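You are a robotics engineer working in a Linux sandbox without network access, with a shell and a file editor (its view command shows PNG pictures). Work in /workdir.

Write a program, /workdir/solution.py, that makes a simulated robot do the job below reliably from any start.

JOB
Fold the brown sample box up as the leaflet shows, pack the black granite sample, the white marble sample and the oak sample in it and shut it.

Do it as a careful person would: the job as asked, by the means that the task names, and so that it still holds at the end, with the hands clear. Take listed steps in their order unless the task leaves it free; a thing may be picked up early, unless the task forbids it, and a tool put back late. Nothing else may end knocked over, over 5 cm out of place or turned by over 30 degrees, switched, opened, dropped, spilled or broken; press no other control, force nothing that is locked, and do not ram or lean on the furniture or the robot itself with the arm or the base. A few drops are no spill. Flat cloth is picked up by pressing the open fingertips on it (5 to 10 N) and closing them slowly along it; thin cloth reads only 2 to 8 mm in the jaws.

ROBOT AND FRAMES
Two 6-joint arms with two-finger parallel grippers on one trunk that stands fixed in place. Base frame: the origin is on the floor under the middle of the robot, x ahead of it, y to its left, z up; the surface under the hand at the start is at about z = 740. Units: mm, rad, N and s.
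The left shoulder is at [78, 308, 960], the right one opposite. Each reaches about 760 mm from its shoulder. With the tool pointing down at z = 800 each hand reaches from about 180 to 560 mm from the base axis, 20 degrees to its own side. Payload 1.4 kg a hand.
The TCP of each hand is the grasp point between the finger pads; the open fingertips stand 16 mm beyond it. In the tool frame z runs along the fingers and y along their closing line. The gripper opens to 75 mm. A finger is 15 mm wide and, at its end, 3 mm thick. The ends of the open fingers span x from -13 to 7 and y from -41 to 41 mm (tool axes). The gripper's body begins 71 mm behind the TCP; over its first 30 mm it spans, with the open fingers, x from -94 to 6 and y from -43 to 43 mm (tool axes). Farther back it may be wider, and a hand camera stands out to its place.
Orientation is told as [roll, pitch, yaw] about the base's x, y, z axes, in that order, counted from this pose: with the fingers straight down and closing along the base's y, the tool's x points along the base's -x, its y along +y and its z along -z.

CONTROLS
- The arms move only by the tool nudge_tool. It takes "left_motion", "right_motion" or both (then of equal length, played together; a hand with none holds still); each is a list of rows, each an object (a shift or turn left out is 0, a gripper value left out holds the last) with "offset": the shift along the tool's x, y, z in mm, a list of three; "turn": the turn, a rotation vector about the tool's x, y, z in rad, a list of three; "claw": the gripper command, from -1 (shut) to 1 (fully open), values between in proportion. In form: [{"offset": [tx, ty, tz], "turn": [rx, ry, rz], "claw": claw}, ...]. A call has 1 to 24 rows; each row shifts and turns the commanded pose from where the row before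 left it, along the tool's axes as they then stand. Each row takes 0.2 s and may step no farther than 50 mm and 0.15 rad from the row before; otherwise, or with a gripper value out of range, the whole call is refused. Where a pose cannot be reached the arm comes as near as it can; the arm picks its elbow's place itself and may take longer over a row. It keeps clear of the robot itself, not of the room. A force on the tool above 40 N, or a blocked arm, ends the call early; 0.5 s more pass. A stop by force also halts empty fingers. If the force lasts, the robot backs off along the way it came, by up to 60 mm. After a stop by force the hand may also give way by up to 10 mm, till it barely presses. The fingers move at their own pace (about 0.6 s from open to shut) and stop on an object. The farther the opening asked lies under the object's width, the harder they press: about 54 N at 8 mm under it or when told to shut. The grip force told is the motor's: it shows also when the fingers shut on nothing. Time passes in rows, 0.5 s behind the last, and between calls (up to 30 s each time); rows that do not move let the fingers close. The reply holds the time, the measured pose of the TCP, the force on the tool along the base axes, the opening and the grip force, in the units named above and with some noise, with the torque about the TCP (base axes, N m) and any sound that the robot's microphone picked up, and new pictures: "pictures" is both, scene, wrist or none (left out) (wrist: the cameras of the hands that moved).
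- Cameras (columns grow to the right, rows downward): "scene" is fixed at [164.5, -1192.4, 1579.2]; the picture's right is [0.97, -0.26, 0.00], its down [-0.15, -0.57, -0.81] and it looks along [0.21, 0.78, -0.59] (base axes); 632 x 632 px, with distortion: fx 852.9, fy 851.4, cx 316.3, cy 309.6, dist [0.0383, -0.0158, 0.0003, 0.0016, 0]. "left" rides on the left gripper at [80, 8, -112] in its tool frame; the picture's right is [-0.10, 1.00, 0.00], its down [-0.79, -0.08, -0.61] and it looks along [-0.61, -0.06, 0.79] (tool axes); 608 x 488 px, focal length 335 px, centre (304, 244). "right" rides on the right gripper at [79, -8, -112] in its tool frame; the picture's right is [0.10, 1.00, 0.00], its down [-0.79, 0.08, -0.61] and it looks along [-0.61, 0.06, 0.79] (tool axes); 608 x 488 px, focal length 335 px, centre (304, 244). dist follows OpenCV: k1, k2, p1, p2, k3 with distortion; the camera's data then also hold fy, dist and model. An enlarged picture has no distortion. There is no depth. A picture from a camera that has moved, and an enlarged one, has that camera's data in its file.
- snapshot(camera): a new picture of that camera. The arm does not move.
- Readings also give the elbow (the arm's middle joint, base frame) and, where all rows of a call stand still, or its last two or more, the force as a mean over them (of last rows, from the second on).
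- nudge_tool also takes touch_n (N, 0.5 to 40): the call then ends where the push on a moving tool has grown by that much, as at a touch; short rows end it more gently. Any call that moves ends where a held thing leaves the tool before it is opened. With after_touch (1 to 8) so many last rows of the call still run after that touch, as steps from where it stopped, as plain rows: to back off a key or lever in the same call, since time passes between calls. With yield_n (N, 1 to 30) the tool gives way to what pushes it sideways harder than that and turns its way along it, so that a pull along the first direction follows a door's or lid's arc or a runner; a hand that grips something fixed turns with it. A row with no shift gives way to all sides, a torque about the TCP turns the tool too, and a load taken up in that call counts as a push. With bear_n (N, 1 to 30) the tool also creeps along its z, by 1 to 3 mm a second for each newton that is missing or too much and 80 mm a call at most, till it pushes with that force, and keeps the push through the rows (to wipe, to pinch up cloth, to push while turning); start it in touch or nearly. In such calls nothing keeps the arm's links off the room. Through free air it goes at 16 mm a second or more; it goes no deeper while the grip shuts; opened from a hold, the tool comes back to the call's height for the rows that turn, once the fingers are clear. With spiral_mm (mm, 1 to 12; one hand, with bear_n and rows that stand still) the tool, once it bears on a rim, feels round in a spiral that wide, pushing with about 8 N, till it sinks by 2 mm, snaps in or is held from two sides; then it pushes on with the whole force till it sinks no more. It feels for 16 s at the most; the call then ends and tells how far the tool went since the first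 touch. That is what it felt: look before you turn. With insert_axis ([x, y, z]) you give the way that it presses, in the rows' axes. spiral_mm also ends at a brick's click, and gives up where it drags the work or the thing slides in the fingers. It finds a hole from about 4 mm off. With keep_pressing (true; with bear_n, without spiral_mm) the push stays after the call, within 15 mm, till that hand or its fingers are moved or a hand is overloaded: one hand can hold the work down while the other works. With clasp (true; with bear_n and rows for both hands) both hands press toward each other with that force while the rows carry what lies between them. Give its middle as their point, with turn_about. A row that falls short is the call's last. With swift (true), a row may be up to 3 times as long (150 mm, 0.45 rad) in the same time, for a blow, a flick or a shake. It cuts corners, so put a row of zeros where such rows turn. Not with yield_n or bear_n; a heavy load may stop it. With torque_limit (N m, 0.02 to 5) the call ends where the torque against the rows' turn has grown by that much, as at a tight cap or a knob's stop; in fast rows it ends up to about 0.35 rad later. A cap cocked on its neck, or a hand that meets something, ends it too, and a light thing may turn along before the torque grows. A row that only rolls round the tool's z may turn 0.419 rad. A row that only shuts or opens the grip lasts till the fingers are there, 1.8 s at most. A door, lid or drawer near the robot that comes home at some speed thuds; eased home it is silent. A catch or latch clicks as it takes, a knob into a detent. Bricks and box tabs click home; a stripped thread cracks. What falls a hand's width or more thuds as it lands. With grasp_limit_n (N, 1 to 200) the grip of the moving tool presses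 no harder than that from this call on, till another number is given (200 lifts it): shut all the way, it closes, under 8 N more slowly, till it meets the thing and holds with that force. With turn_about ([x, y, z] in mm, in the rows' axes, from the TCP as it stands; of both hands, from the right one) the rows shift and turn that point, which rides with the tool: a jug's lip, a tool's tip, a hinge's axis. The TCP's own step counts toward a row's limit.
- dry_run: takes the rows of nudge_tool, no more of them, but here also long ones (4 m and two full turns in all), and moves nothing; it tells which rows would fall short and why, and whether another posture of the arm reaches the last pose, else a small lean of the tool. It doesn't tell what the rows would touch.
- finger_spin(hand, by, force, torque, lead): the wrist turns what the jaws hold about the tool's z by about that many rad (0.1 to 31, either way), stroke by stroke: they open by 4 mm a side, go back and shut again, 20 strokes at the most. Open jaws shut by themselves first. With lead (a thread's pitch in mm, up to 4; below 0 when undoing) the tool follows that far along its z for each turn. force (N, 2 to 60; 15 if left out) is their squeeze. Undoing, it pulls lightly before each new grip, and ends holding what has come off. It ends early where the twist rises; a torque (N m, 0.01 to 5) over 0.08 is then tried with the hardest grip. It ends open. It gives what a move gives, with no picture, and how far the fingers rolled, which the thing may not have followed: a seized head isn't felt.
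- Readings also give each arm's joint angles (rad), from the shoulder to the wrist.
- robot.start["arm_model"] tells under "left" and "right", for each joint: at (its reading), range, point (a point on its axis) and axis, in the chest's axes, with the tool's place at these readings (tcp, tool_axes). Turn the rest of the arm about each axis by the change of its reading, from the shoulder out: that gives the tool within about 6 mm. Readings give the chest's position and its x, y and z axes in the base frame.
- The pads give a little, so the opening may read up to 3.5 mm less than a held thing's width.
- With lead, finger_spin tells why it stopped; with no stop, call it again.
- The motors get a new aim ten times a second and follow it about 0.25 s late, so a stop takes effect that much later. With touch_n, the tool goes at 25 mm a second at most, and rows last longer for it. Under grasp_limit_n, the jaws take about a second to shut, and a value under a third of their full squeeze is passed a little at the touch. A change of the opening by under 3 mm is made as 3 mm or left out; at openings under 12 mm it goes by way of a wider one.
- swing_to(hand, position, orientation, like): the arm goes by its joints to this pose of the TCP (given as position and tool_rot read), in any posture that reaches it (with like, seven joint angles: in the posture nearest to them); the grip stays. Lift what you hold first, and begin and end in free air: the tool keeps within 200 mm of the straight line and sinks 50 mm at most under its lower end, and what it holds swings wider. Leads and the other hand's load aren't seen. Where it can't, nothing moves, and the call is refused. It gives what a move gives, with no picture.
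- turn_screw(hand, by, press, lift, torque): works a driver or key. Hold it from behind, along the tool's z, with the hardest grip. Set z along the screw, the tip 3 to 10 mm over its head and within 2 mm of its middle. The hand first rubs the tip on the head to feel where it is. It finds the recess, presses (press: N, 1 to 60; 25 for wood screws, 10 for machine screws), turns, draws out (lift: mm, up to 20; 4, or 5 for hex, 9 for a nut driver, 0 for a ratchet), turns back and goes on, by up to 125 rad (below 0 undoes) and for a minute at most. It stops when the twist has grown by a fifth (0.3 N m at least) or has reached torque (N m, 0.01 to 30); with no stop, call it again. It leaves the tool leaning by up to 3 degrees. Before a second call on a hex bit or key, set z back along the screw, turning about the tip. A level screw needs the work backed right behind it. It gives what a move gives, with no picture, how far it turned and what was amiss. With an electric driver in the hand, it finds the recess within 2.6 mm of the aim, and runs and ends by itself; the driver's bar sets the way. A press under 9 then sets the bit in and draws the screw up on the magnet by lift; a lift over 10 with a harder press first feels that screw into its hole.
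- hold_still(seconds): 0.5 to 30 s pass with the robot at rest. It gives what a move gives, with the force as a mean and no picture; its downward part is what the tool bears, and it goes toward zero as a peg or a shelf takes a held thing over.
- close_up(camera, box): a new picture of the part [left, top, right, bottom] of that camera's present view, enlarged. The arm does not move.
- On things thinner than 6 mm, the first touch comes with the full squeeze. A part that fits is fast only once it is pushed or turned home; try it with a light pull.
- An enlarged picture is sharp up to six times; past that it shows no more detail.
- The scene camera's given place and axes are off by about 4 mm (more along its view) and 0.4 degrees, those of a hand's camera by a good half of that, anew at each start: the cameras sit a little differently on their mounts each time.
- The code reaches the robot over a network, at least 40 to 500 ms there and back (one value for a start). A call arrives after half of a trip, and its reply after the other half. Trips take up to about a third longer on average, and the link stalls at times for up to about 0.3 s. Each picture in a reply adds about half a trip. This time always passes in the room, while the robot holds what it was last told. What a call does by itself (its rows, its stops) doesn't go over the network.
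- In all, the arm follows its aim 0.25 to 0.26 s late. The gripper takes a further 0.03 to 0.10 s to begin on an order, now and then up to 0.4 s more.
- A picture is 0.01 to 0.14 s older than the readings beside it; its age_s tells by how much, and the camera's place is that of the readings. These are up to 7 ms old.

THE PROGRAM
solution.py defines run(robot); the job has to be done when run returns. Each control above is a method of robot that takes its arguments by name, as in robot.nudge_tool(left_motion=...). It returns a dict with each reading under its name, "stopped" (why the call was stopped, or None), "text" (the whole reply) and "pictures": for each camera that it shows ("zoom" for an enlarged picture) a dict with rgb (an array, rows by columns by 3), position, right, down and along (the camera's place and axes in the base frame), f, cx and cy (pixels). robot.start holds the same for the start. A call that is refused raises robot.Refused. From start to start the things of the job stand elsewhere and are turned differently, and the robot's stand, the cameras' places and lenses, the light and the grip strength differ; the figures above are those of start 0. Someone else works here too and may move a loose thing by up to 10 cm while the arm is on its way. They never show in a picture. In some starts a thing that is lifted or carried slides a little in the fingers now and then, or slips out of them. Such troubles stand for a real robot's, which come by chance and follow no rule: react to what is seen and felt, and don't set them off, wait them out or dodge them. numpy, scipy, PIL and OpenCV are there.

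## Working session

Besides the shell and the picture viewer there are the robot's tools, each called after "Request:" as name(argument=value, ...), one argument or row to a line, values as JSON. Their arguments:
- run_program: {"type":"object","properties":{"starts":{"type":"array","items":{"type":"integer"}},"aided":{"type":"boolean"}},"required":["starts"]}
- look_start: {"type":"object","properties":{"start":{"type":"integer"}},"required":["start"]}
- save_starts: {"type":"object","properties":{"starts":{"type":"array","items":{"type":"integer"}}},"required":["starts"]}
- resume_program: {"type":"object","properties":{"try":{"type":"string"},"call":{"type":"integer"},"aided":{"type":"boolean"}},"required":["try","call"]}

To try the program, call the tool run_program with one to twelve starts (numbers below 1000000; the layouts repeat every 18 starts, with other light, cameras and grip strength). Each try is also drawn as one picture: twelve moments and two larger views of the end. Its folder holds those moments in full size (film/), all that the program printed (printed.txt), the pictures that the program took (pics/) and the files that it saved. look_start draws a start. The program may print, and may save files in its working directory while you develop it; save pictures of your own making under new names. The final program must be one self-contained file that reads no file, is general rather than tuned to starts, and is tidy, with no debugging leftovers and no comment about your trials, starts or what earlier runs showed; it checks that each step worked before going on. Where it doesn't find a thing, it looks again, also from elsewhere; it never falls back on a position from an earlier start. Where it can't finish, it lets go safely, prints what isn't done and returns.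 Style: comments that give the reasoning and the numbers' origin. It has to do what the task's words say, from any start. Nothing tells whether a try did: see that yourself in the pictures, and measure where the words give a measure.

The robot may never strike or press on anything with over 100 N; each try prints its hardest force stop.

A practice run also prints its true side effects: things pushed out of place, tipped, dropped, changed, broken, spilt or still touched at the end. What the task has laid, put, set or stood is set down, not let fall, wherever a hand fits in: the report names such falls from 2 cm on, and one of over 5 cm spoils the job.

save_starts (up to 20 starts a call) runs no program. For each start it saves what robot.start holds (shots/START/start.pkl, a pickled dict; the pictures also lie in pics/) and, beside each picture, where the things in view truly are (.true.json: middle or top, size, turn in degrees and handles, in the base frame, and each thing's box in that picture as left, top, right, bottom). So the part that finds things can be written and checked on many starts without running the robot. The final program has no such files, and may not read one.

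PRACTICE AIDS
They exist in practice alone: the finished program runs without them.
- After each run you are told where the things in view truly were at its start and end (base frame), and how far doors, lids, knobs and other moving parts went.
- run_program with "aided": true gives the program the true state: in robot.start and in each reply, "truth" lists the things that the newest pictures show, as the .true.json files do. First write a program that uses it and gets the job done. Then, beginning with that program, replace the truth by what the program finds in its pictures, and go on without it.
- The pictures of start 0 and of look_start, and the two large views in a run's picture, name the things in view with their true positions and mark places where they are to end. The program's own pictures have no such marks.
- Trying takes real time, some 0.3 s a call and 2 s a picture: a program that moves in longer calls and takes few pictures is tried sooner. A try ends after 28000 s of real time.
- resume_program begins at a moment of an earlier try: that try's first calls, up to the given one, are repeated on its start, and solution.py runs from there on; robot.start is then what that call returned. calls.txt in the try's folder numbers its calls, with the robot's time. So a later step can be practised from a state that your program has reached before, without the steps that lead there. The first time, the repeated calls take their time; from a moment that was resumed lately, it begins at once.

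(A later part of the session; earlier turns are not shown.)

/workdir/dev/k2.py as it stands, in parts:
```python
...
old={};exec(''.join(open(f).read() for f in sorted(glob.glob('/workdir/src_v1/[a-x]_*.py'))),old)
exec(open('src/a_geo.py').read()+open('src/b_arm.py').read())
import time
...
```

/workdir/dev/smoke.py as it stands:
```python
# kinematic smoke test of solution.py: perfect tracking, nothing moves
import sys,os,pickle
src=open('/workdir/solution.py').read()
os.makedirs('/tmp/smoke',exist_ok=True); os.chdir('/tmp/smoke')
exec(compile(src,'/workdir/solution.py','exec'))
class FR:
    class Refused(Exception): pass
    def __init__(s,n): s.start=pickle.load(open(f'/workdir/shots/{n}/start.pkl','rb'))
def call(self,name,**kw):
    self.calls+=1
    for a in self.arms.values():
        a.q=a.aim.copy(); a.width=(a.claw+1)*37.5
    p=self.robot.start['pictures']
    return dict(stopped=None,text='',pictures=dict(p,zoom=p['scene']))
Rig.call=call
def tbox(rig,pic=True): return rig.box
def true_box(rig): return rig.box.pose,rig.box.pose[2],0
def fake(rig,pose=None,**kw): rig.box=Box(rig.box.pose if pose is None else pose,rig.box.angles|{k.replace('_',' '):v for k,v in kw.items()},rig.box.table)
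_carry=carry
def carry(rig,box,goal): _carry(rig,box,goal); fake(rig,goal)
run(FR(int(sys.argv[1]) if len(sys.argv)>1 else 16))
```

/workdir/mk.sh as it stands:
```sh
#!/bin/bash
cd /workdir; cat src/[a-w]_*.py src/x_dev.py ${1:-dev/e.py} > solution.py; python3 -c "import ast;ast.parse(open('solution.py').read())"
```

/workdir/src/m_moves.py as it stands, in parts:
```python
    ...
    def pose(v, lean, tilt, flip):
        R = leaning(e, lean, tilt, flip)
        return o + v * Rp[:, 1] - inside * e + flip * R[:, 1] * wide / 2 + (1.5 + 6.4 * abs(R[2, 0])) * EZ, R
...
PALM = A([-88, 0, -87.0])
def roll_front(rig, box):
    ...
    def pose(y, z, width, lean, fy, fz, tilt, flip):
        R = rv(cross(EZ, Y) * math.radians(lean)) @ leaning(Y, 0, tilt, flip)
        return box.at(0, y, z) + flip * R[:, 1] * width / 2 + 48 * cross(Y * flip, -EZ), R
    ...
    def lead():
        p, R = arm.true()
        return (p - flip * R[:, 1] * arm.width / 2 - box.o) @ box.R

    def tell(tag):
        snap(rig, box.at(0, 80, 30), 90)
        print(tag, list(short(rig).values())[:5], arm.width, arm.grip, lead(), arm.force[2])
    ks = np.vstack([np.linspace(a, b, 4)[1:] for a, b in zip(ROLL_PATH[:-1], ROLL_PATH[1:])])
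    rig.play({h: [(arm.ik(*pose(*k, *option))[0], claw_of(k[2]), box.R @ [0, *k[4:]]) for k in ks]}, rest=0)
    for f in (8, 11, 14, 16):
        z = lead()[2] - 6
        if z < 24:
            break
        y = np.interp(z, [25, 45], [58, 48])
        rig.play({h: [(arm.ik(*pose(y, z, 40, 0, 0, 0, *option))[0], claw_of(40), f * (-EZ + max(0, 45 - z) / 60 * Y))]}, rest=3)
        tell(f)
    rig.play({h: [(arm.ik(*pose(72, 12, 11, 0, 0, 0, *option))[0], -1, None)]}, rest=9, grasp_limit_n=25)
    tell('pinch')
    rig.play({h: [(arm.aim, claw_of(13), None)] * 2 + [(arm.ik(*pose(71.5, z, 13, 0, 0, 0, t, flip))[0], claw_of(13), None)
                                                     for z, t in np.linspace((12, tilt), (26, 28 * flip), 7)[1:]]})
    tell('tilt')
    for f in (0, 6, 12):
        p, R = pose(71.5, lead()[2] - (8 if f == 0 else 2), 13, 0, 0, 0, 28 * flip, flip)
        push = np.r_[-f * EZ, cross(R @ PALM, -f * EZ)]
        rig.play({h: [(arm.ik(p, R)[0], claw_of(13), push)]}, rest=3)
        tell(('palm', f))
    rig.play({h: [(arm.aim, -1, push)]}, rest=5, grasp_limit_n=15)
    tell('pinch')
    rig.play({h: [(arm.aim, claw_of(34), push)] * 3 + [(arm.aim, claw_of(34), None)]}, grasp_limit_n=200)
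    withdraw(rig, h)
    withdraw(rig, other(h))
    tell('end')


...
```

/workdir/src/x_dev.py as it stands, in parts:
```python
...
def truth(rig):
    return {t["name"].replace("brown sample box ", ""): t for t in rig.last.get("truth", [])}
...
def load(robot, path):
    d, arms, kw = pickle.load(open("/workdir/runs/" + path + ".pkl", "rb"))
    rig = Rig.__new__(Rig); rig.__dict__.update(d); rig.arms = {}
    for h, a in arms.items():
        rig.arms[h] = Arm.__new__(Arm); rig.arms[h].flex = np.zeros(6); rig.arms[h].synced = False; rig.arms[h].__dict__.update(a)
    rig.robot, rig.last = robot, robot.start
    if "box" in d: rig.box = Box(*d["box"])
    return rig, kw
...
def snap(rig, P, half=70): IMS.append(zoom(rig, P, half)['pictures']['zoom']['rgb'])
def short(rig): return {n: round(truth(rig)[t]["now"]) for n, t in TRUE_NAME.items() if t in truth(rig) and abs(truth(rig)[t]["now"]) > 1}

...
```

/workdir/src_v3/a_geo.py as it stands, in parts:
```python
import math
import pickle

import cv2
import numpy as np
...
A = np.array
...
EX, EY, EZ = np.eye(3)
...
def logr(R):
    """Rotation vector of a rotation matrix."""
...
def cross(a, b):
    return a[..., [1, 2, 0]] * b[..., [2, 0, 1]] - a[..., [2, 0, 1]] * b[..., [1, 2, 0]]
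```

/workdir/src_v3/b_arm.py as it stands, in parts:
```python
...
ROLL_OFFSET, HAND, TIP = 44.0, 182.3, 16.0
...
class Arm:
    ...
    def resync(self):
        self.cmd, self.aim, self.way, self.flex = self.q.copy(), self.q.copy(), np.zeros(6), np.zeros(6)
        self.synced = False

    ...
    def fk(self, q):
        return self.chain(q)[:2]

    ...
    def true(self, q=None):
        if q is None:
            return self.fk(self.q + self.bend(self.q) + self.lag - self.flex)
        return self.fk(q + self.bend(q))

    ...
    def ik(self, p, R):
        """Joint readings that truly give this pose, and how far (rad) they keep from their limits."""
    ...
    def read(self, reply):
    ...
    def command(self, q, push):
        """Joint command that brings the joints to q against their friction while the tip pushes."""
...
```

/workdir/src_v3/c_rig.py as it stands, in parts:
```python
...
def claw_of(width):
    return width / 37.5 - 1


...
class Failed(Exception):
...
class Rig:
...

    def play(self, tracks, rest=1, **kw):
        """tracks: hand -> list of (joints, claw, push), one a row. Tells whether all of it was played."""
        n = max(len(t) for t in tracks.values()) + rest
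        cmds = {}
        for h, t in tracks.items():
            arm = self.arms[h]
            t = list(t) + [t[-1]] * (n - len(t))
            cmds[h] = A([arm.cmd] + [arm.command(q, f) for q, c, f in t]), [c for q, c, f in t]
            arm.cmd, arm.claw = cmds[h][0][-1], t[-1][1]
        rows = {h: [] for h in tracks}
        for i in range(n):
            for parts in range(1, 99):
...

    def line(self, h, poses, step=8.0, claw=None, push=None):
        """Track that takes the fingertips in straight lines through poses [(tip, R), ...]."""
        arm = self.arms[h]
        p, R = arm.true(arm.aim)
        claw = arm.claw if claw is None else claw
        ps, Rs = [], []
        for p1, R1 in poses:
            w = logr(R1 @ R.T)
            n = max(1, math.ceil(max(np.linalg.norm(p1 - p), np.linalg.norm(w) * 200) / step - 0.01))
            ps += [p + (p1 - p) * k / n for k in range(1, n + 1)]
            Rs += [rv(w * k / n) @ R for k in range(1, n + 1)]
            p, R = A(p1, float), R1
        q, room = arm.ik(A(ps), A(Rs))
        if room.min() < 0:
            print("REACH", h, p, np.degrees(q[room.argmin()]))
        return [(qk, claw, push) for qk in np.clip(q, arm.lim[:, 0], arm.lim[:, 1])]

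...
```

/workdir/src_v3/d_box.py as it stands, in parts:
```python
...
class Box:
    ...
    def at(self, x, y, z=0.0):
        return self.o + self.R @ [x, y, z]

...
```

View /tmp/v.png

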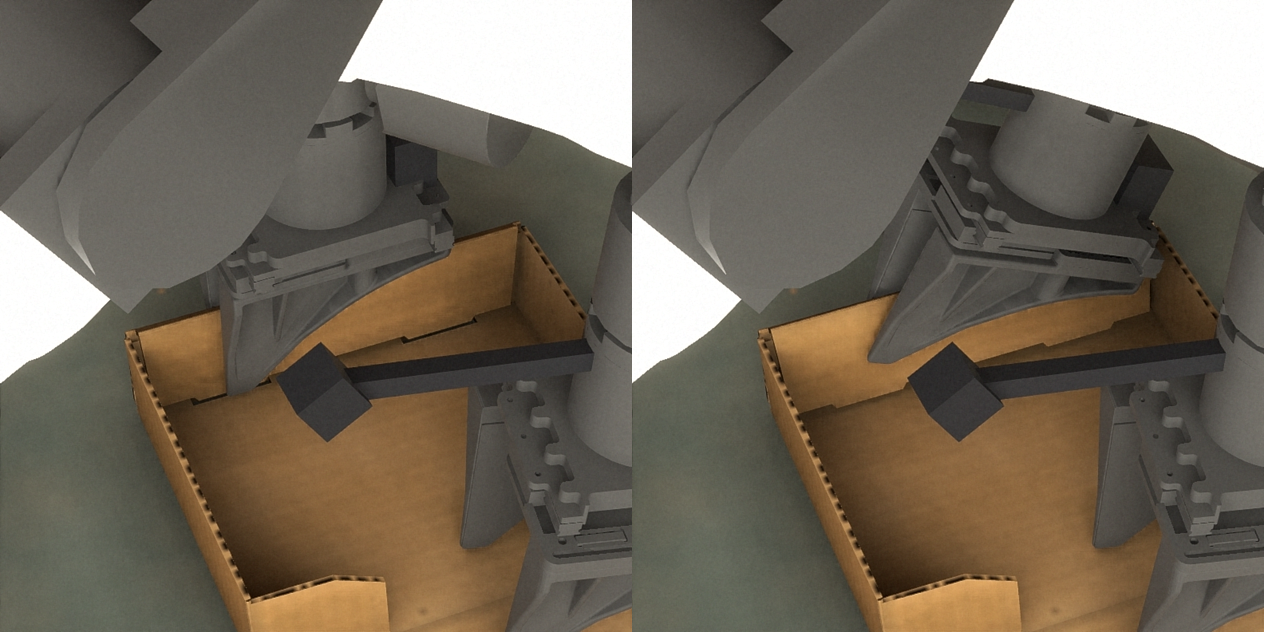

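```bash
cd /workdir && python3 - <<'E'
s=open('src/m_moves.py').read()
a=s.index("    for f in (0, 6, 12):");b=s.index("    rig.play({h: [(arm.aim, claw_of(34), push)] * 3")
s=s[:a]+'''    for f, fy, w, g in ((0, 0, 13, 25), (10, 0, 13, 25), (18, 0, 13, 25), (18, 3, 19, 25), (18, 3, 0, 6), (18, 3, 0, 25), (18, 3, 13, 25), (24, 4, 17, 25), (24, 4, 0, 10), (24, 4, 0, 200)):
        if f <= 10:
            p, R = pose(71.5, lead()[2] - (8 if f == 0 else 2), 13, 0, 0, 0, 28 * flip, flip)
        F = -f * EZ - fy * Y
        push = np.r_[F, cross(R @ PALM, F)]
        rig.play({h: [(arm.ik(p, R)[0], claw_of(w), push)]}, rest=5, grasp_limit_n=g)
        tell((f, fy, w, g))
'''+s[b:]
s=s.replace("        snap(rig, box.at(0, 80, 30), 90)\n        print(tag, list(short(rig).values())[:5]","        snap(rig, box.at(0, 80, 30), 70)\n        print(tag, [truth(rig).get(k, {}).get('now') for k in ('front wall', 'wall top', 'inner wall', 'left side', 'left front ear')]")
open('src/m_moves.py','w').write(s)
E
./mk.sh && python3 dev/smoke.py 2>&1 | head -3
```

```text
stance left 29 [15.3  3.8 19.5]
pinch [None, None, None, None, None] 0.0 38.1 [-48.8  76.5  12. ] 0.9
tilt [None, None, None, None, None] 13.0 38.1 [-48.7  70.5  26. ] 0.9
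```

Request:
resume_program(
  try="051_start16",
  call=217,
  aided=true,
)

```text
start 16: the program ran to its end; ended at 537 s after 44 calls; force stops 0; side effects: none; picture: runs/053_start16/film.png
truly, at the start (base frame, mm): brown sample box middle [401.0, -45.0, 741.0], turned -164.0 degrees; black granite sample middle [381.0, 309.0, 762.0], turned -100.0 degrees; brown sample box inside top [402.0, -46.0, 743.0], turned -164.0 degrees; white marble sample middle [464.0, 290.0, 762.0], turned -107.0 degrees; oak sample middle [547.0, 270.0, 762.0], turned -101.0 degrees; sample board middle [464.0, 290.0, 746.0], turned -103.0 degrees; brown sample box right front ear middle [261.0, 27.0, 741.0], turned to -0.0 degrees (shut 90.0, open 0.0); brown sample box right side middle [291.0, -76.0, 741.0], turned to 0.0 degrees (shut 90.0, open 0.0); brown sample box inner wall middle [358.0, 108.0, 741.0], turned to 0.0 degrees (shut 90.0, open 0.0); brown sample box front wall middle [373.0, 57.0, 741.0], turned to -0.0 degrees (shut 90.0, open 0.0); brown sample box wall top middle [365.0, 82.0, 741.0], turned to -0.0 degrees (shut 90.0, open 0.0); brown sample box left front ear middle [483.0, 90.0, 741.0], turned to -0.0 degrees (shut 90.0, open 0.0); brown sample box right back ear middle [319.0, -177.0, 741.0], turned to 0.0 degrees (shut 90.0, open 0.0); brown sample box back wall middle [430.0, -146.0, 741.0], turned to -0.0 degrees (shut 90.0, open 0.0); brown sample box left side middle [512.0, -13.0, 741.0], turned to 0.0 degrees (shut 90.0, open 0.0); brown sample box right lid wing middle [357.0, -274.0, 741.0], turned to 0.0 degrees (shut 90.0, open 0.0)
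truly, at the end (base frame, mm): brown sample box middle [389.0, -19.0, 742.0], turned -168.0 degrees; black granite sample middle [381.0, 309.0, 762.0], turned -100.0 degrees; brown sample box inside top [390.0, -21.0, 743.0], turned -168.0 degrees; white marble sample middle [464.0, 290.0, 762.0], turned -107.0 degrees; oak sample middle [547.0, 270.0, 762.0], turned -101.0 degrees; brown sample box inner wall middle [371.0, 66.0, 791.0], turned to 67.9 degrees (shut 90.0, open 0.0); brown sample box right front ear middle [308.0, 46.0, 768.0], turned to 84.4 degrees (shut 90.0, open 0.0); brown sample box wall top middle [366.0, 88.0, 782.0], turned to 45.0 degrees (shut 90.0, open 0.0); brown sample box front wall middle [369.0, 75.0, 760.0], turned to 52.2 degrees (shut 90.0, open 0.0); brown sample box left back ear middle [473.0, -83.0, 768.0], turned to 85.1 degrees (shut 90.0, open 0.0); brown sample box back wall middle [411.0, -122.0, 741.0], turned to -0.0 degrees (shut 90.0, open 0.0); brown sample box right back ear middle [340.0, -112.0, 768.0], turned to 86.2 degrees (shut 90.0, open 0.0); brown sample box right side middle [297.0, -39.0, 765.0], turned to 83.4 degrees (shut 90.0, open 0.0); brown sample box left front ear middle [436.0, 73.0, 768.0], turned to 85.8 degrees (shut 90.0, open 0.0); brown sample box left side middle [481.0, 1.0, 765.0], turned to 83.0 degrees (shut 90.0, open 0.0); brown sample box lid middle [432.0, -220.0, 741.0], turned to 0.0 degrees (shut 90.0, open 0.0)
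truly, parts that move: brown sample box right front ear turns from 90 (shut) to 0 (open) degrees: -0 at the start, -0 to 92.7 on the way, 84.4 at the end; brown sample box right side turns from 90 (shut) to 0 (open) degrees: 0 at the start, 0 to 88.7 on the way, 83.4 at the end; brown sample box inner wall turns from 90 (shut) to 0 (open) degrees: 0 at the start, 0 to 121.1 on the way, 67.9 at the end; brown sample box front wall turns from 90 (shut) to 0 (open) degrees: -0 at the start, -0.1 to 90.6 on the way, 52.2 at the end; brown sample box wall top turns from 90 (shut) to 0 (open) degrees: -0 at the start, -0 to 80.6 on the way, 45 at the end; brown sample box left front ear turns from 90 (shut) to 0 (open) degrees: -0 at the start, -0 to 92.7 on the way, 85.8 at the end; brown sample box right back ear turns from 90 (shut) to 0 (open) degrees: 0 at the start, 0 to 86.2 on the way, 86.2 at the end; brown sample box back wall turns from 90 (shut) to 0 (open) degrees: -0 at the start, -0 to -0 on the way, -0 at the end
stance left 29 [15.3  3.8 19.5]
ANCHOR left [-3.2  2.7 -3.3] [0.6 0.9 0.5]
8 [88.5, 48.2, 82.5, 84.9, 90.7] 39.8 0.9 [-48.   55.3  35.9] 4.5
11 [87.8, 48.1, 90.2, 85.1, 89.3] 39.8 1.3 [-48.2  58.6  33.1] 8.7
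14 [88.8, 49.5, 106.3, 86.2, 89.4] 40.0 2.1 [-48.   59.   13.6] 8.9
pinch [90.6, 58.2, 121.1, 87.7, 90.0] 8.5 25.2 [-48.1  75.2   9.3] 2.2
tilt [90.3, 51.6, 119.6, 87.7, 89.8] 13.2 3.1 [-48.   73.3  23.5] 1.8
(0, 0, 13, 25) [90.2, 50.9, 119.6, 87.6, 89.8] 13.2 3.3 [-48.3  73.2  23.1] 6.4
(10, 0, 13, 25) [90.1, 51.0, 119.2, 87.6, 89.7] 13.5 4.0 [-48.2  72.6  24.2] 8.6
(18, 0, 13, 25) [89.7, 55.9, 114.5, 87.7, 89.6] 13.5 4.9 [-49.4  72.9  22.9] 20.9
(18, 3, 19, 25) [90.6, 75.2, 88.8, 88.6, 90.2] 18.2 0.1 [-49.7  66.2  22.8] 18.6
(18, 3, 0, 6) [90.0, 78.0, 88.1, 88.7, 89.6] 16.2 4.6 [-49.9  67.4  22.7] 19.3
(18, 3, 0, 25) [89.7, 77.2, 90.0, 88.7, 89.6] 15.0 23.0 [-50.   68.3  22.7] 21.9
(18, 3, 13, 25) [89.7, 77.1, 90.3, 88.7, 89.6] 15.0 15.6 [-50.   68.3  22.7] 21.6
(24, 4, 17, 25) [88.6, 80.6, 86.1, 88.5, 89.5] 16.8 1.3 [-50.8  67.   23. ] 27.4
(24, 4, 0, 10) [88.7, 80.6, 86.1, 88.5, 89.6] 15.2 9.8 [-51.6  69.   22.6] 28.0
(24, 4, 0, 200) [89.1, 76.0, 93.2, 88.3, 89.9] 13.5 50.1 [-50.6  69.5  23.1] 29.0
end [52.2, 45.0, 67.9, 83.0, 85.8] 34.5 0.1 [-47.1  60.3  75.2] -3.0
 [391.4 -15.7  12.8] {'front': 52, 'top': 45, 'inner': 68, 'flap': 31, 'far side': 83, 'far front ear': 86, 'far back ear': 85, 'near side': 83, 'near front ear': 84, 'near back ear': 86} tilt 0 call 261
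CHECKPOINT e 261
151.69461297988892 1.366635566 [ 2.4  3.3  0.8 -1. ]
```

```bash
cd /workdir && python3 - <<'E'
s=open('src/m_moves.py').read()
a=s.index("    rig.play({h: [(arm.ik(*pose(72, 12, 11");b=s.index("    rig.play({h: [(arm.aim, claw_of(34), push)] * 3")
s=s[:a]+'''    def palm(y, w):
        rig.play({h: [(arm.ik(*pose(y, z, w, 0, 0, 0, t, flip))[0], claw_of(w), None) for z, t in [*np.linspace((lead()[2], tilt), (26, 30 * flip), 6), (20, 30 * flip), (15, 30 * flip)]]})
        tell('tilt')
        p, R = arm.true()
        for f in (9, 16):
            F = -f * (EZ + 0.15 * Y)
            rig.play({h: [(arm.ik(p, R)[0], claw_of(w), np.r_[F, cross(R @ PALM, F)])]}, rest=f)
            tell(f)
        rig.play({h: [(arm.aim, claw_of(w), None)] + [(arm.ik(*pose(y, z, w, 0, 0, 0, t, flip))[0], claw_of(w), None) for z, t in np.linspace((22, 30 * flip), (12, 15 * flip), 4)]})
        tell('back')
    palm(60, 30)
    push = None
    for g in (8, 25):
        rig.play({h: [(arm.ik(*pose(72, 12, 11, 0, 0, 0, 15 * flip, flip))[0], -1, None)]}, rest=8, grasp_limit_n=g)
        tell(('pinch', g))
    tilt = 15 * flip
    palm(70, 17)
'''+s[b:]
open('src/m_moves.py','w').write(s)
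E
./mk.sh && python3 dev/smoke.py 2>&1 | head -3
```

```text
stance left 29 [15.3  3.8 19.5]
tilt [None, None, None, None, None] 30.0 38.1 [-48.7  59.   15. ] 0.9
9 [None, None, None, None, None] 30.0 38.1 [-49.   57.7  15.9] 0.9
```

Request:
resume_program(
  try="051_start16",
  call=217,
  aided=true,
)

```text
start 16: the program ran to its end; ended at 539 s after 40 calls; force stops 0; side effects: none; picture: runs/054_start16/film.png
truly, at the start (base frame, mm): brown sample box middle [401.0, -45.0, 741.0], turned -164.0 degrees; black granite sample middle [381.0, 309.0, 762.0], turned -100.0 degrees; brown sample box inside top [402.0, -46.0, 743.0], turned -164.0 degrees; white marble sample middle [464.0, 290.0, 762.0], turned -107.0 degrees; oak sample middle [547.0, 270.0, 762.0], turned -101.0 degrees; sample board middle [464.0, 290.0, 746.0], turned -103.0 degrees; brown sample box right front ear middle [261.0, 27.0, 741.0], turned to -0.0 degrees (shut 90.0, open 0.0); brown sample box right side middle [291.0, -76.0, 741.0], turned to 0.0 degrees (shut 90.0, open 0.0); brown sample box inner wall middle [358.0, 108.0, 741.0], turned to 0.0 degrees (shut 90.0, open 0.0); brown sample box front wall middle [373.0, 57.0, 741.0], turned to -0.0 degrees (shut 90.0, open 0.0); brown sample box wall top middle [365.0, 82.0, 741.0], turned to -0.0 degrees (shut 90.0, open 0.0); brown sample box left front ear middle [483.0, 90.0, 741.0], turned to -0.0 degrees (shut 90.0, open 0.0); brown sample box right back ear middle [319.0, -177.0, 741.0], turned to 0.0 degrees (shut 90.0, open 0.0); brown sample box back wall middle [430.0, -146.0, 741.0], turned to -0.0 degrees (shut 90.0, open 0.0); brown sample box left side middle [512.0, -13.0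, 741.0], turned to 0.0 degrees (shut 90.0, open 0.0); brown sample box right lid wing middle [357.0, -274.0, 741.0], turned to 0.0 degrees (shut 90.0, open 0.0)
truly, at the end (base frame, mm): brown sample box middle [386.0, -10.0, 742.0], turned -167.0 degrees; black granite sample middle [381.0, 309.0, 762.0], turned -100.0 degrees; brown sample box inside top [387.0, -11.0, 743.0], turned -167.0 degrees; white marble sample middle [464.0, 290.0, 762.0], turned -107.0 degrees; oak sample middle [547.0, 270.0, 762.0], turned -101.0 degrees; brown sample box inner wall middle [366.0, 80.0, 797.0], turned to 68.6 degrees (shut 90.0, open 0.0); brown sample box right front ear middle [304.0, 55.0, 769.0], turned to 84.6 degrees (shut 90.0, open 0.0); brown sample box wall top middle [361.0, 99.0, 782.0], turned to 28.7 degrees (shut 90.0, open 0.0); brown sample box front wall middle [365.0, 84.0, 760.0], turned to 51.5 degrees (shut 90.0, open 0.0); brown sample box left back ear middle [471.0, -73.0, 769.0], turned to 85.0 degrees (shut 90.0, open 0.0); brown sample box back wall middle [410.0, -112.0, 742.0], turned to -0.2 degrees (shut 90.0, open 0.0); brown sample box right back ear middle [338.0, -103.0, 768.0], turned to 86.0 degrees (shut 90.0, open 0.0); brown sample box right side middle [294.0, -31.0, 765.0], turned to 82.8 degrees (shut 90.0, open 0.0); brown sample box left front ear middle [433.0, 82.0, 769.0], turned to 88.0 degrees (shut 90.0, open 0.0); brown sample box lid middle [432.0, -210.0, 741.0], turned to 0.1 degrees (shut 90.0, open 0.0); brown sample box left side middle [479.0, 12.0, 765.0], turned to 81.5 degrees (shut 90.0, open 0.0)
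truly, parts that move: brown sample box right front ear turns from 90 (shut) to 0 (open) degrees: -0 at the start, -0 to 92.4 on the way, 84.6 at the end; brown sample box right side turns from 90 (shut) to 0 (open) degrees: 0 at the start, 0 to 87.7 on the way, 82.8 at the end; brown sample box inner wall turns from 90 (shut) to 0 (open) degrees: 0 at the start, 0 to 121.6 on the way, 68.6 at the end; brown sample box front wall turns from 90 (shut) to 0 (open) degrees: -0 at the start, -0.1 to 90.6 on the way, 51.5 at the end; brown sample box wall top turns from 90 (shut) to 0 (open) degrees: -0 at the start, -0 to 57.7 on the way, 28.7 at the end; brown sample box left front ear turns from 90 (shut) to 0 (open) degrees: -0 at the start, -0 to 92.4 on the way, 88 at the end; brown sample box right back ear turns from 90 (shut) to 0 (open) degrees: 0 at the start, 0 to 86.2 on the way, 86 at the end; brown sample box back wall turns from 90 (shut) to 0 (open) degrees: -0 at the start, -0.2 to -0 on the way, -0.2 at the end
stance left 29 [15.3  3.8 19.5]
ANCHOR left [-3.2  2.7 -3.3] [0.6 0.9 0.5]
8 [88.9, 47.5, 83.1, 84.9, 91.1] 39.8 1.0 [-48.6  54.9  35.8] 5.0
11 [87.5, 47.6, 87.0, 85.0, 89.2] 39.8 1.2 [-49.   57.3  34.5] 7.2
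14 [88.7, 48.0, 104.1, 85.9, 89.4] 40.0 2.1 [-47.3  57.1  15.7] 10.6
tilt [88.3, 43.5, 98.0, 85.5, 89.4] 30.5 2.6 [-48.9  56.6  27.7] 8.6
9 [88.2, 43.6, 98.2, 85.4, 89.4] 30.5 2.1 [-49.4  55.9  28.7] 7.0
16 [88.2, 44.2, 97.7, 85.4, 89.4] 30.5 1.8 [-49.2  54.9  27.7] 16.6
TEXT 239 ['stopped in row 7 (left hand): the held thing left the tool; the commanded pose is now the measured one']
back [88.4, 43.8, 100.7, 85.6, 89.4] 30.2 1.6 [-50.7  56.1  25. ] 1.1
('pinch', 8) [89.3, 46.6, 111.8, 86.7, 89.5] 20.8 5.5 [-50.2  64.3  20.8] 5.7
('pinch', 25) [90.6, 57.7, 121.6, 87.6, 90.0] 8.5 32.3 [-50.4  75.5  17.7] 3.6
tilt [90.5, 48.6, 117.6, 87.5, 90.1] 15.2 3.6 [-44.   72.6  24.7] 7.6
9 [89.9, 47.3, 118.3, 87.3, 89.6] 15.5 3.0 [-44.3  71.7  25.9] 2.7
16 [89.8, 50.4, 115.9, 87.5, 89.6] 15.2 2.8 [-44.4  71.2  24.7] 15.8
back [90.0, 50.1, 118.0, 87.5, 89.6] 15.2 2.6 [-52.9  74.1  20.5] 0.6
end [51.5, 28.7, 68.6, 81.5, 88.0] 33.5 0.1 [-45.6  63.7  74.7] -3.1
 [388.4  -6.7  13.8] {'front': 52, 'top': 29, 'inner': 69, 'flap': 31, 'far side': 82, 'far front ear': 88, 'far back ear': 85, 'near side': 83, 'near front ear': 85, 'near back ear': 86} tilt 0 call 257
CHECKPOINT e 257
136.1314775943756 1.282654606 [ 2.4  3.3  0.8 -1. ]
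```

```bash
cd /workdir && python3 - <<'E'
s=open('src/m_moves.py').read()
s=s.replace("""        for f in (9, 16):
            F = -f * (EZ + 0.15 * Y)
            rig.play({h: [(arm.ik(p, R)[0], claw_of(w), np.r_[F, cross(R @ PALM, F)])]}, rest=f)
            tell(f)
""","""        for f, dw in ((10, 0), (10, 10), (16, 10)):
            F = -f * (EZ + 0.15 * Y)
            rig.play({h: [(arm.ik(p, R)[0], claw_of(w + dw), np.r_[F, cross(R @ PALM, F)])]}, rest=f - 6)
            tell(f)
""").replace("palm(60, 30)","palm(65, 20)").replace("palm(70, 17)","palm(71.5, 13)")
s=s.replace("rig.play({h: [(arm.aim, claw_of(w), None)] + [(arm.ik(*pose(y, z, w, 0, 0, 0, t, flip))[0], claw_of(w), None) for z, t in np.linspace((22,","rig.play({h: [(arm.aim, claw_of(w + 10), None)] + [(arm.ik(*pose(y, z, w, 0, 0, 0, t, flip))[0], claw_of(w + 10), None) for z, t in np.linspace((22,")
open('src/m_moves.py','w').write(s)
E
./mk.sh && python3 dev/smoke.py 2>&1 | head -1
```

```text
stance left 29 [15.3  3.8 19.5]
```

Request:
resume_program(
  try="051_start16",
  call=217,
  aided=true,
)

```text
start 16: the program ran to its end; ended at 544 s after 44 calls; force stops 0; side effects: none; picture: runs/055_start16/film.png
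truly, at the start (base frame, mm): brown sample box middle [401.0, -45.0, 741.0], turned -164.0 degrees; black granite sample middle [381.0, 309.0, 762.0], turned -100.0 degrees; brown sample box inside top [402.0, -46.0, 743.0], turned -164.0 degrees; white marble sample middle [464.0, 290.0, 762.0], turned -107.0 degrees; oak sample middle [547.0, 270.0, 762.0], turned -101.0 degrees; sample board middle [464.0, 290.0, 746.0], turned -103.0 degrees; brown sample box right front ear middle [261.0, 27.0, 741.0], turned to -0.0 degrees (shut 90.0, open 0.0); brown sample box right side middle [291.0, -76.0, 741.0], turned to 0.0 degrees (shut 90.0, open 0.0); brown sample box inner wall middle [358.0, 108.0, 741.0], turned to 0.0 degrees (shut 90.0, open 0.0); brown sample box front wall middle [373.0, 57.0, 741.0], turned to -0.0 degrees (shut 90.0, open 0.0); brown sample box wall top middle [365.0, 82.0, 741.0], turned to -0.0 degrees (shut 90.0, open 0.0); brown sample box left front ear middle [483.0, 90.0, 741.0], turned to -0.0 degrees (shut 90.0, open 0.0); brown sample box right back ear middle [319.0, -177.0, 741.0], turned to 0.0 degrees (shut 90.0, open 0.0); brown sample box back wall middle [430.0, -146.0, 741.0], turned to -0.0 degrees (shut 90.0, open 0.0); brown sample box left side middle [512.0, -13.0, 741.0], turned to 0.0 degrees (shut 90.0, open 0.0); brown sample box right lid wing middle [357.0, -274.0, 741.0], turned to 0.0 degrees (shut 90.0, open 0.0)
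truly, at the end (base frame, mm): brown sample box middle [388.0, -16.0, 742.0], turned -167.0 degrees; black granite sample middle [381.0, 309.0, 762.0], turned -100.0 degrees; brown sample box inside top [388.0, -17.0, 743.0], turned -167.0 degrees; white marble sample middle [464.0, 290.0, 762.0], turned -107.0 degrees; oak sample middle [547.0, 270.0, 762.0], turned -101.0 degrees; brown sample box inner wall middle [367.0, 73.0, 796.0], turned to 69.8 degrees (shut 90.0, open 0.0); brown sample box right front ear middle [305.0, 48.0, 769.0], turned to 84.6 degrees (shut 90.0, open 0.0); brown sample box front wall middle [366.0, 78.0, 760.0], turned to 51.9 degrees (shut 90.0, open 0.0); brown sample box left back ear middle [474.0, -78.0, 769.0], turned to 84.9 degrees (shut 90.0, open 0.0); brown sample box back wall middle [413.0, -118.0, 742.0], turned to 0.0 degrees (shut 90.0, open 0.0); brown sample box right back ear middle [340.0, -109.0, 768.0], turned to 85.9 degrees (shut 90.0, open 0.0); brown sample box right side middle [296.0, -38.0, 765.0], turned to 82.8 degrees (shut 90.0, open 0.0); brown sample box left front ear middle [434.0, 77.0, 769.0], turned to 88.0 degrees (shut 90.0, open 0.0); brown sample box left side middle [480.0, 6.0, 765.0], turned to 81.5 degrees (shut 90.0, open 0.0); brown sample box lid middle [436.0, -215.0, 742.0], turned to -0.0 degrees (shut 90.0, open 0.0); brown sample box left lid wing middle [539.0, -194.0, 742.0], turned to 1.4 degrees (shut 90.0, open 0.0)
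truly, parts that move: brown sample box right front ear turns from 90 (shut) to 0 (open) degrees: -0 at the start, -0 to 92.7 on the way, 84.6 at the end; brown sample box right side turns from 90 (shut) to 0 (open) degrees: 0 at the start, 0 to 87.7 on the way, 82.8 at the end; brown sample box inner wall turns from 90 (shut) to 0 (open) degrees: 0 at the start, 0 to 121.4 on the way, 69.8 at the end; brown sample box front wall turns from 90 (shut) to 0 (open) degrees: -0 at the start, -0.1 to 90.6 on the way, 51.9 at the end; brown sample box wall top turns from 90 (shut) to 0 (open) degrees: -0 at the start, -0 to 57.9 on the way, 30 at the end; brown sample box left front ear turns from 90 (shut) to 0 (open) degrees: -0 at the start, -0 to 92.7 on the way, 88 at the end; brown sample box right back ear turns from 90 (shut) to 0 (open) degrees: 0 at the start, 0 to 86.2 on the way, 85.9 at the end; brown sample box back wall turns from 90 (shut) to 0 (open) degrees: -0 at the start, -0 to 0.2 on the way, 0 at the end
stance left 29 [15.3  3.8 19.5]
ANCHOR left [-3.4  2.6 -3.4] [0.3 1.2 0.5]
8 [88.8, 46.3, 84.7, 84.8, 91.0] 39.8 1.0 [-47.8  55.2  35.5] 5.1
11 [87.7, 46.4, 89.5, 84.9, 89.3] 39.8 1.3 [-48.   57.8  33.8] 7.3
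14 [88.8, 47.5, 105.5, 85.9, 89.4] 40.0 2.9 [-47.2  57.3  14.9] 9.8
TEXT 233 ['stopped in row 8 (left hand): the held thing left the tool; the commanded pose is now the measured one']
tilt [90.4, 47.3, 109.6, 86.9, 91.1] 19.8 3.4 [-48.5  67.5  27.5] 3.0
10 [90.4, 47.4, 109.6, 86.9, 91.0] 19.8 3.1 [-48.3  66.5  26.2] 14.2
10 [90.3, 45.6, 103.6, 86.4, 91.3] 29.8 0.2 [-49.1  62.2  28.2] 1.7
16 [90.6, 53.4, 94.8, 86.5, 92.2] 29.8 0.1 [-48.5  59.9  25.7] 19.1
back [88.4, 46.8, 100.0, 85.8, 89.4] 30.0 1.2 [-50.3  57.3  22.1] 1.5
('pinch', 8) [89.0, 46.9, 108.0, 86.4, 89.5] 24.5 4.0 [-50.4  63.   19. ] 0.6
('pinch', 25) [90.6, 57.9, 121.3, 87.7, 90.0] 8.5 23.7 [-50.1  76.7  17.6] -0.7
tilt [90.5, 52.2, 119.9, 87.7, 90.0] 13.2 2.8 [-43.1  74.9  24.1] 8.6
TEXT 249 ['stopped in row 3 (left hand): the held thing left the tool; the commanded pose is now the measured one']
10 [90.5, 52.6, 119.6, 87.7, 90.0] 13.0 2.4 [-43.2  75.3  25.2] 2.9
10 [88.9, 47.1, 107.5, 86.7, 89.5] 23.5 1.8 [-43.1  69.4  24.6] 12.8
16 [88.8, 48.8, 105.6, 86.6, 89.5] 23.5 2.4 [-42.8  68.4  23.9] 17.3
back [89.1, 47.8, 109.0, 86.8, 89.5] 23.5 1.8 [-54.6  69.7  19.8] 1.1
end [51.9, 30.0, 69.8, 81.5, 88.0] 34.0 0.1 [-47.9  62.6  72. ] -3.7
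 [390.4 -12.7  14.3] {'front': 52, 'top': 30, 'inner': 70, 'flap': 31, 'far side': 82, 'far front ear': 88, 'far back ear': 85, 'near side': 83, 'near front ear': 85, 'near back ear': 86} tilt 0 call 261
CHECKPOINT e 261
148.75261306762695 1.338372607 [ 2.4  3.3  0.8 -1. ]
```

```bash
cd /workdir && python3 - <<'E'
s=open('src/m_moves.py').read()
s=s.replace("""        for f, dw in ((10, 0), (10, 10), (16, 10)):
            F = -f * (EZ + 0.15 * Y)
            rig.play({h: [(arm.ik(p, R)[0], claw_of(w + dw), np.r_[F, cross(R @ PALM, F)])]}, rest=f - 6)
""","""        for f, dw in ((12, 0), (20, 10), (25, 10)):
            F = -f * (EZ + 0.2 * Y)
            rig.play({h: [(arm.ik(p + F * k / 12, R)[0], claw_of(w + dw), np.r_[F, cross(R @ PALM, F)]) for k in (0.5, 1)]}, rest=f // 2 - 4)
""").replace("palm(65, 20)","palm(68, 16)")
open('src/m_moves.py','w').write(s)
s=open('src/c_rig.py').read()
s=s.replace('''        n = max(len(t) for t in tracks.values()) + rest
''','''        n = max(len(t) for t in tracks.values()) + rest
''')
open('src/c_rig.py','w').write(s)
E
./mk.sh && python3 dev/smoke.py 2>&1 | head -1
```

```text
stance left 29 [15.3  3.8 19.5]
```

Request:
resume_program(
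  try="051_start16",
  call=217,
  aided=true,
)

```text
start 16: the program ran to its end; ended at 539 s after 44 calls; force stops 0; side effects: none; picture: runs/056_start16/film.png
truly, at the start (base frame, mm): brown sample box middle [401.0, -45.0, 741.0], turned -164.0 degrees; black granite sample middle [381.0, 309.0, 762.0], turned -100.0 degrees; brown sample box inside top [402.0, -46.0, 743.0], turned -164.0 degrees; white marble sample middle [464.0, 290.0, 762.0], turned -107.0 degrees; oak sample middle [547.0, 270.0, 762.0], turned -101.0 degrees; sample board middle [464.0, 290.0, 746.0], turned -103.0 degrees; brown sample box right front ear middle [261.0, 27.0, 741.0], turned to -0.0 degrees (shut 90.0, open 0.0); brown sample box right side middle [291.0, -76.0, 741.0], turned to 0.0 degrees (shut 90.0, open 0.0); brown sample box inner wall middle [358.0, 108.0, 741.0], turned to 0.0 degrees (shut 90.0, open 0.0); brown sample box front wall middle [373.0, 57.0, 741.0], turned to -0.0 degrees (shut 90.0, open 0.0); brown sample box wall top middle [365.0, 82.0, 741.0], turned to -0.0 degrees (shut 90.0, open 0.0); brown sample box left front ear middle [483.0, 90.0, 741.0], turned to -0.0 degrees (shut 90.0, open 0.0); brown sample box right back ear middle [319.0, -177.0, 741.0], turned to 0.0 degrees (shut 90.0, open 0.0); brown sample box back wall middle [430.0, -146.0, 741.0], turned to -0.0 degrees (shut 90.0, open 0.0); brown sample box left side middle [512.0, -13.0, 741.0], turned to 0.0 degrees (shut 90.0, open 0.0); brown sample box right lid wing middle [357.0, -274.0, 741.0], turned to 0.0 degrees (shut 90.0, open 0.0)
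truly, at the end (base frame, mm): brown sample box middle [387.0, -9.0, 742.0], turned -165.0 degrees; black granite sample middle [381.0, 309.0, 762.0], turned -100.0 degrees; brown sample box inside top [388.0, -11.0, 743.0], turned -165.0 degrees; white marble sample middle [464.0, 290.0, 762.0], turned -107.0 degrees; oak sample middle [547.0, 270.0, 762.0], turned -101.0 degrees; brown sample box inner wall middle [365.0, 76.0, 792.0], turned to 68.9 degrees (shut 90.0, open 0.0); brown sample box right front ear middle [303.0, 52.0, 768.0], turned to 84.6 degrees (shut 90.0, open 0.0); brown sample box wall top middle [359.0, 98.0, 782.0], turned to 41.2 degrees (shut 90.0, open 0.0); brown sample box front wall middle [362.0, 84.0, 760.0], turned to 52.0 degrees (shut 90.0, open 0.0); brown sample box left back ear middle [474.0, -69.0, 769.0], turned to 84.8 degrees (shut 90.0, open 0.0); brown sample box back wall middle [414.0, -111.0, 742.0], turned to -0.2 degrees (shut 90.0, open 0.0); brown sample box right back ear middle [342.0, -104.0, 768.0], turned to 85.8 degrees (shut 90.0, open 0.0); brown sample box right side middle [296.0, -33.0, 765.0], turned to 82.8 degrees (shut 90.0, open 0.0); brown sample box left front ear middle [431.0, 85.0, 769.0], turned to 87.2 degrees (shut 90.0, open 0.0); brown sample box lid middle [440.0, -207.0, 741.0], turned to 0.1 degrees (shut 90.0, open 0.0); brown sample box left side middle [479.0, 15.0, 765.0], turned to 81.6 degrees (shut 90.0, open 0.0)
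truly, parts that move: brown sample box right front ear turns from 90 (shut) to 0 (open) degrees: -0 at the start, -0 to 92.6 on the way, 84.6 at the end; brown sample box right side turns from 90 (shut) to 0 (open) degrees: 0 at the start, 0 to 88.5 on the way, 82.8 at the end; brown sample box inner wall turns from 90 (shut) to 0 (open) degrees: 0 at the start, 0 to 118.2 on the way, 68.9 at the end; brown sample box front wall turns from 90 (shut) to 0 (open) degrees: -0 at the start, -0.1 to 90.5 on the way, 52 at the end; brown sample box wall top turns from 90 (shut) to 0 (open) degrees: -0 at the start, -0 to 73.5 on the way, 41.2 at the end; brown sample box left front ear turns from 90 (shut) to 0 (open) degrees: -0 at the start, -0 to 92.6 on the way, 87.2 at the end; brown sample box right back ear turns from 90 (shut) to 0 (open) degrees: 0 at the start, 0 to 86.2 on the way, 85.8 at the end; brown sample box back wall turns from 90 (shut) to 0 (open) degrees: -0 at the start, -0.2 to 0.6 on the way, -0.2 at the end
stance left 29 [15.3  3.8 19.5]
ANCHOR left [-3.   3.1 -3.4] [0.2 0.8 0.5]
8 [88.9, 47.6, 82.4, 84.8, 91.2] 39.8 0.1 [-48.7  54.9  35.7] 3.9
11 [87.8, 47.4, 91.4, 85.1, 89.3] 39.8 0.8 [-49.1  59.   32.6] 7.9
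14 [88.8, 49.2, 106.4, 86.2, 89.4] 40.0 2.2 [-48.3  58.1  12.5] 9.6
TEXT 233 ['stopped in row 6 (left hand): the held thing left the tool; the commanded pose is now the measured one']
tilt [89.9, 54.1, 116.9, 87.7, 89.6] 15.2 3.0 [-49.5  70.5  12.4] 0.1
12 [90.1, 54.8, 117.5, 87.7, 89.7] 15.0 1.3 [-49.9  70.1   5.7] 12.6
20 [90.5, 65.7, 102.5, 88.2, 90.0] 25.8 0.0 [-50.1  64.3   4.2] 20.8
25 [90.4, 68.3, 100.0, 88.3, 89.8] 25.5 0.1 [-50.4  64.3   3.7] 25.1
back [88.5, 56.8, 100.8, 87.3, 89.5] 26.2 1.6 [-52.   66.7  14. ] -0.6
('pinch', 8) [90.5, 61.4, 118.2, 88.0, 90.0] 8.8 17.0 [-50.1  76.2  12.9] -2.1
('pinch', 25) [90.5, 61.4, 118.2, 88.0, 89.9] 8.5 35.0 [-50.1  76.4  12.9] -1.8
tilt [89.9, 60.4, 113.2, 87.9, 89.8] 12.0 2.2 [-39.7  69.   21.5] 7.8
12 [89.7, 64.1, 109.9, 88.1, 89.6] 12.0 2.2 [-39.1  67.   20. ] 11.9
20 [90.5, 73.3, 95.4, 88.5, 90.0] 23.0 0.1 [-39.1  60.6  18.4] 22.7
25 [90.5, 73.5, 95.1, 88.5, 90.0] 22.8 0.0 [-38.9  60.3  18. ] 28.2
back [88.3, 62.1, 97.4, 87.9, 89.5] 23.5 1.4 [-53.6  71.   17. ] 0.0
end [52.0, 41.2, 68.9, 81.6, 87.2] 33.5 0.1 [-47.9  64.5  71.8] -4.0
 [389.4  -5.7  15.7] {'front': 52, 'top': 41, 'inner': 69, 'flap': 31, 'far side': 82, 'far front ear': 87, 'far back ear': 85, 'near side': 83, 'near front ear': 85, 'near back ear': 86} tilt 0 call 261
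CHECKPOINT e 261
122.06533193588257 1.120587757 [ 2.4  3.3  0.8 -1. ]
```

```bash
cd /workdir && python3 - <<'E'
s=open('src/c_rig.py').read()
a=s.index("    def play(");b=s.index("    def line(")
s=s[:a]+'''    def play(self, tracks, rest=1, holding=False, **kw):
        """tracks: hand -> list of (joints, claw, push), one a row. Tells whether all of it was played."""
        n = max(len(t) for t in tracks.values()) + rest
        tracks = {h: list(t) + [t[-1]] * (n - len(t)) for h, t in tracks.items()}
        cmds = {}
        for h, t in tracks.items():
            arm = self.arms[h]
            cmds[h] = A([arm.cmd] + [arm.command(q, f) for q, c, f in t])
            arm.cmd, arm.claw, arm.push = cmds[h][-1], *t[-1][1:]
        rows, step_of = {h: [] for h in tracks}, []
        for i in range(n):
            for parts in range(1, 99):
                new = {}
                for h, q in cmds.items():
                    p, R = self.arms[h].fk(np.linspace(q[i], q[i + 1], parts + 1))
                    p = p - TIP * R[..., 2]
                    new[h] = [{"offset": ((p[k + 1] - p[k]) @ R[k]).tolist(), "turn": logr(R[k].T @ R[k + 1]).tolist(),
                               "claw": float(tracks[h][i][1])} for k in range(parts)]
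                if all(np.linalg.norm(r["offset"]) < 48 and np.linalg.norm(r["turn"]) < 0.145 for rs in new.values() for r in rs):
                    break
            step_of += [i] * parts
            for h in tracks:
                rows[h] += new[h]
        size = math.ceil(len(step_of) / math.ceil(len(step_of) / 24))
        for i in range(0, len(step_of), size):
            r = self.call("nudge_tool", **{h + "_motion": rs[i:i + size] for h, rs in rows.items()}, **kw)
            if r["stopped"] or "out of reach" in r["text"]:
                pressing = {h: [(arm.aim, arm.claw, arm.push)] for h, arm in self.arms.items() if arm.push is not None}
                for arm in self.arms.values():
                    arm.resync()
                if "left the tool" not in r["text"]:
                    raise Failed("the move was cut short")
                if holding:
                    return False
                row = re.search(r"in row (\\d+)", r["text"])
                k = step_of[min(i + (int(row[1]) - 1 if row else size), len(step_of) - 1)]
                return self.play(pressing | {h: t[k:] for h, t in tracks.items()}, rest=0, **kw)
        return True

'''+s[b:]
open('src/c_rig.py','w').write(s)
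s=open('src/a_geo.py').read().replace("import pickle\n","import pickle\nimport re\n");open('src/a_geo.py','w').write(s)
s=open('src/b_arm.py').read().replace("self.synced = False","self.synced, self.push = False, None");open('src/b_arm.py','w').write(s)
s=open('src/x_dev.py').read().replace("rig.arms[h].synced = False;","rig.arms[h].synced = False; rig.arms[h].push = None;");open('src/x_dev.py','w').write(s)
s=open('src/m_moves.py').read()
a=s.index("    def palm(y, w):");b=s.index("    rig.play({h: [(arm.aim, claw_of(34), push)] * 3")
s=s[:a]+'''    rig.play({h: [(arm.ik(*pose(68, z, 16, 0, 0, 0, t, flip))[0], claw_of(16), None) for z, t in [*np.linspace((lead()[2], tilt), (24, 28 * flip), 6), (19, 28 * flip), (15, 28 * flip)]]})
    tell('tilt')
    p, R = pose(73, lead()[2], 10, 0, 0, 0, 28 * flip, flip)
    for f, g in ((3, 25), (12, 5), (20, 5), (26, 5), (26, 20), (26, 3), (26, 20), (26, 3)):
        F = -f * (EZ + 0.1 * Y)
        push = np.r_[F, cross(R @ PALM, F)]
        rig.play({h: [(arm.ik(p + F * k / 12, R)[0], -1, push) for k in (0.9, 1)]}, rest=4, grasp_limit_n=g)
        tell((f, g))
'''+s[b:]
open('src/m_moves.py','w').write(s)
E
./mk.sh && python3 dev/smoke.py 2>&1 | head -3
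```

```text
stance left 29 [15.3  3.8 19.5]
tilt [None, None, None, None, None] 16.000000000000004 38.1 [-48.7  67.   15. ] 0.9
(3, 25) [None, None, None, None, None] 0.0 38.1 [-48.5  76.9  15. ] 0.9
```

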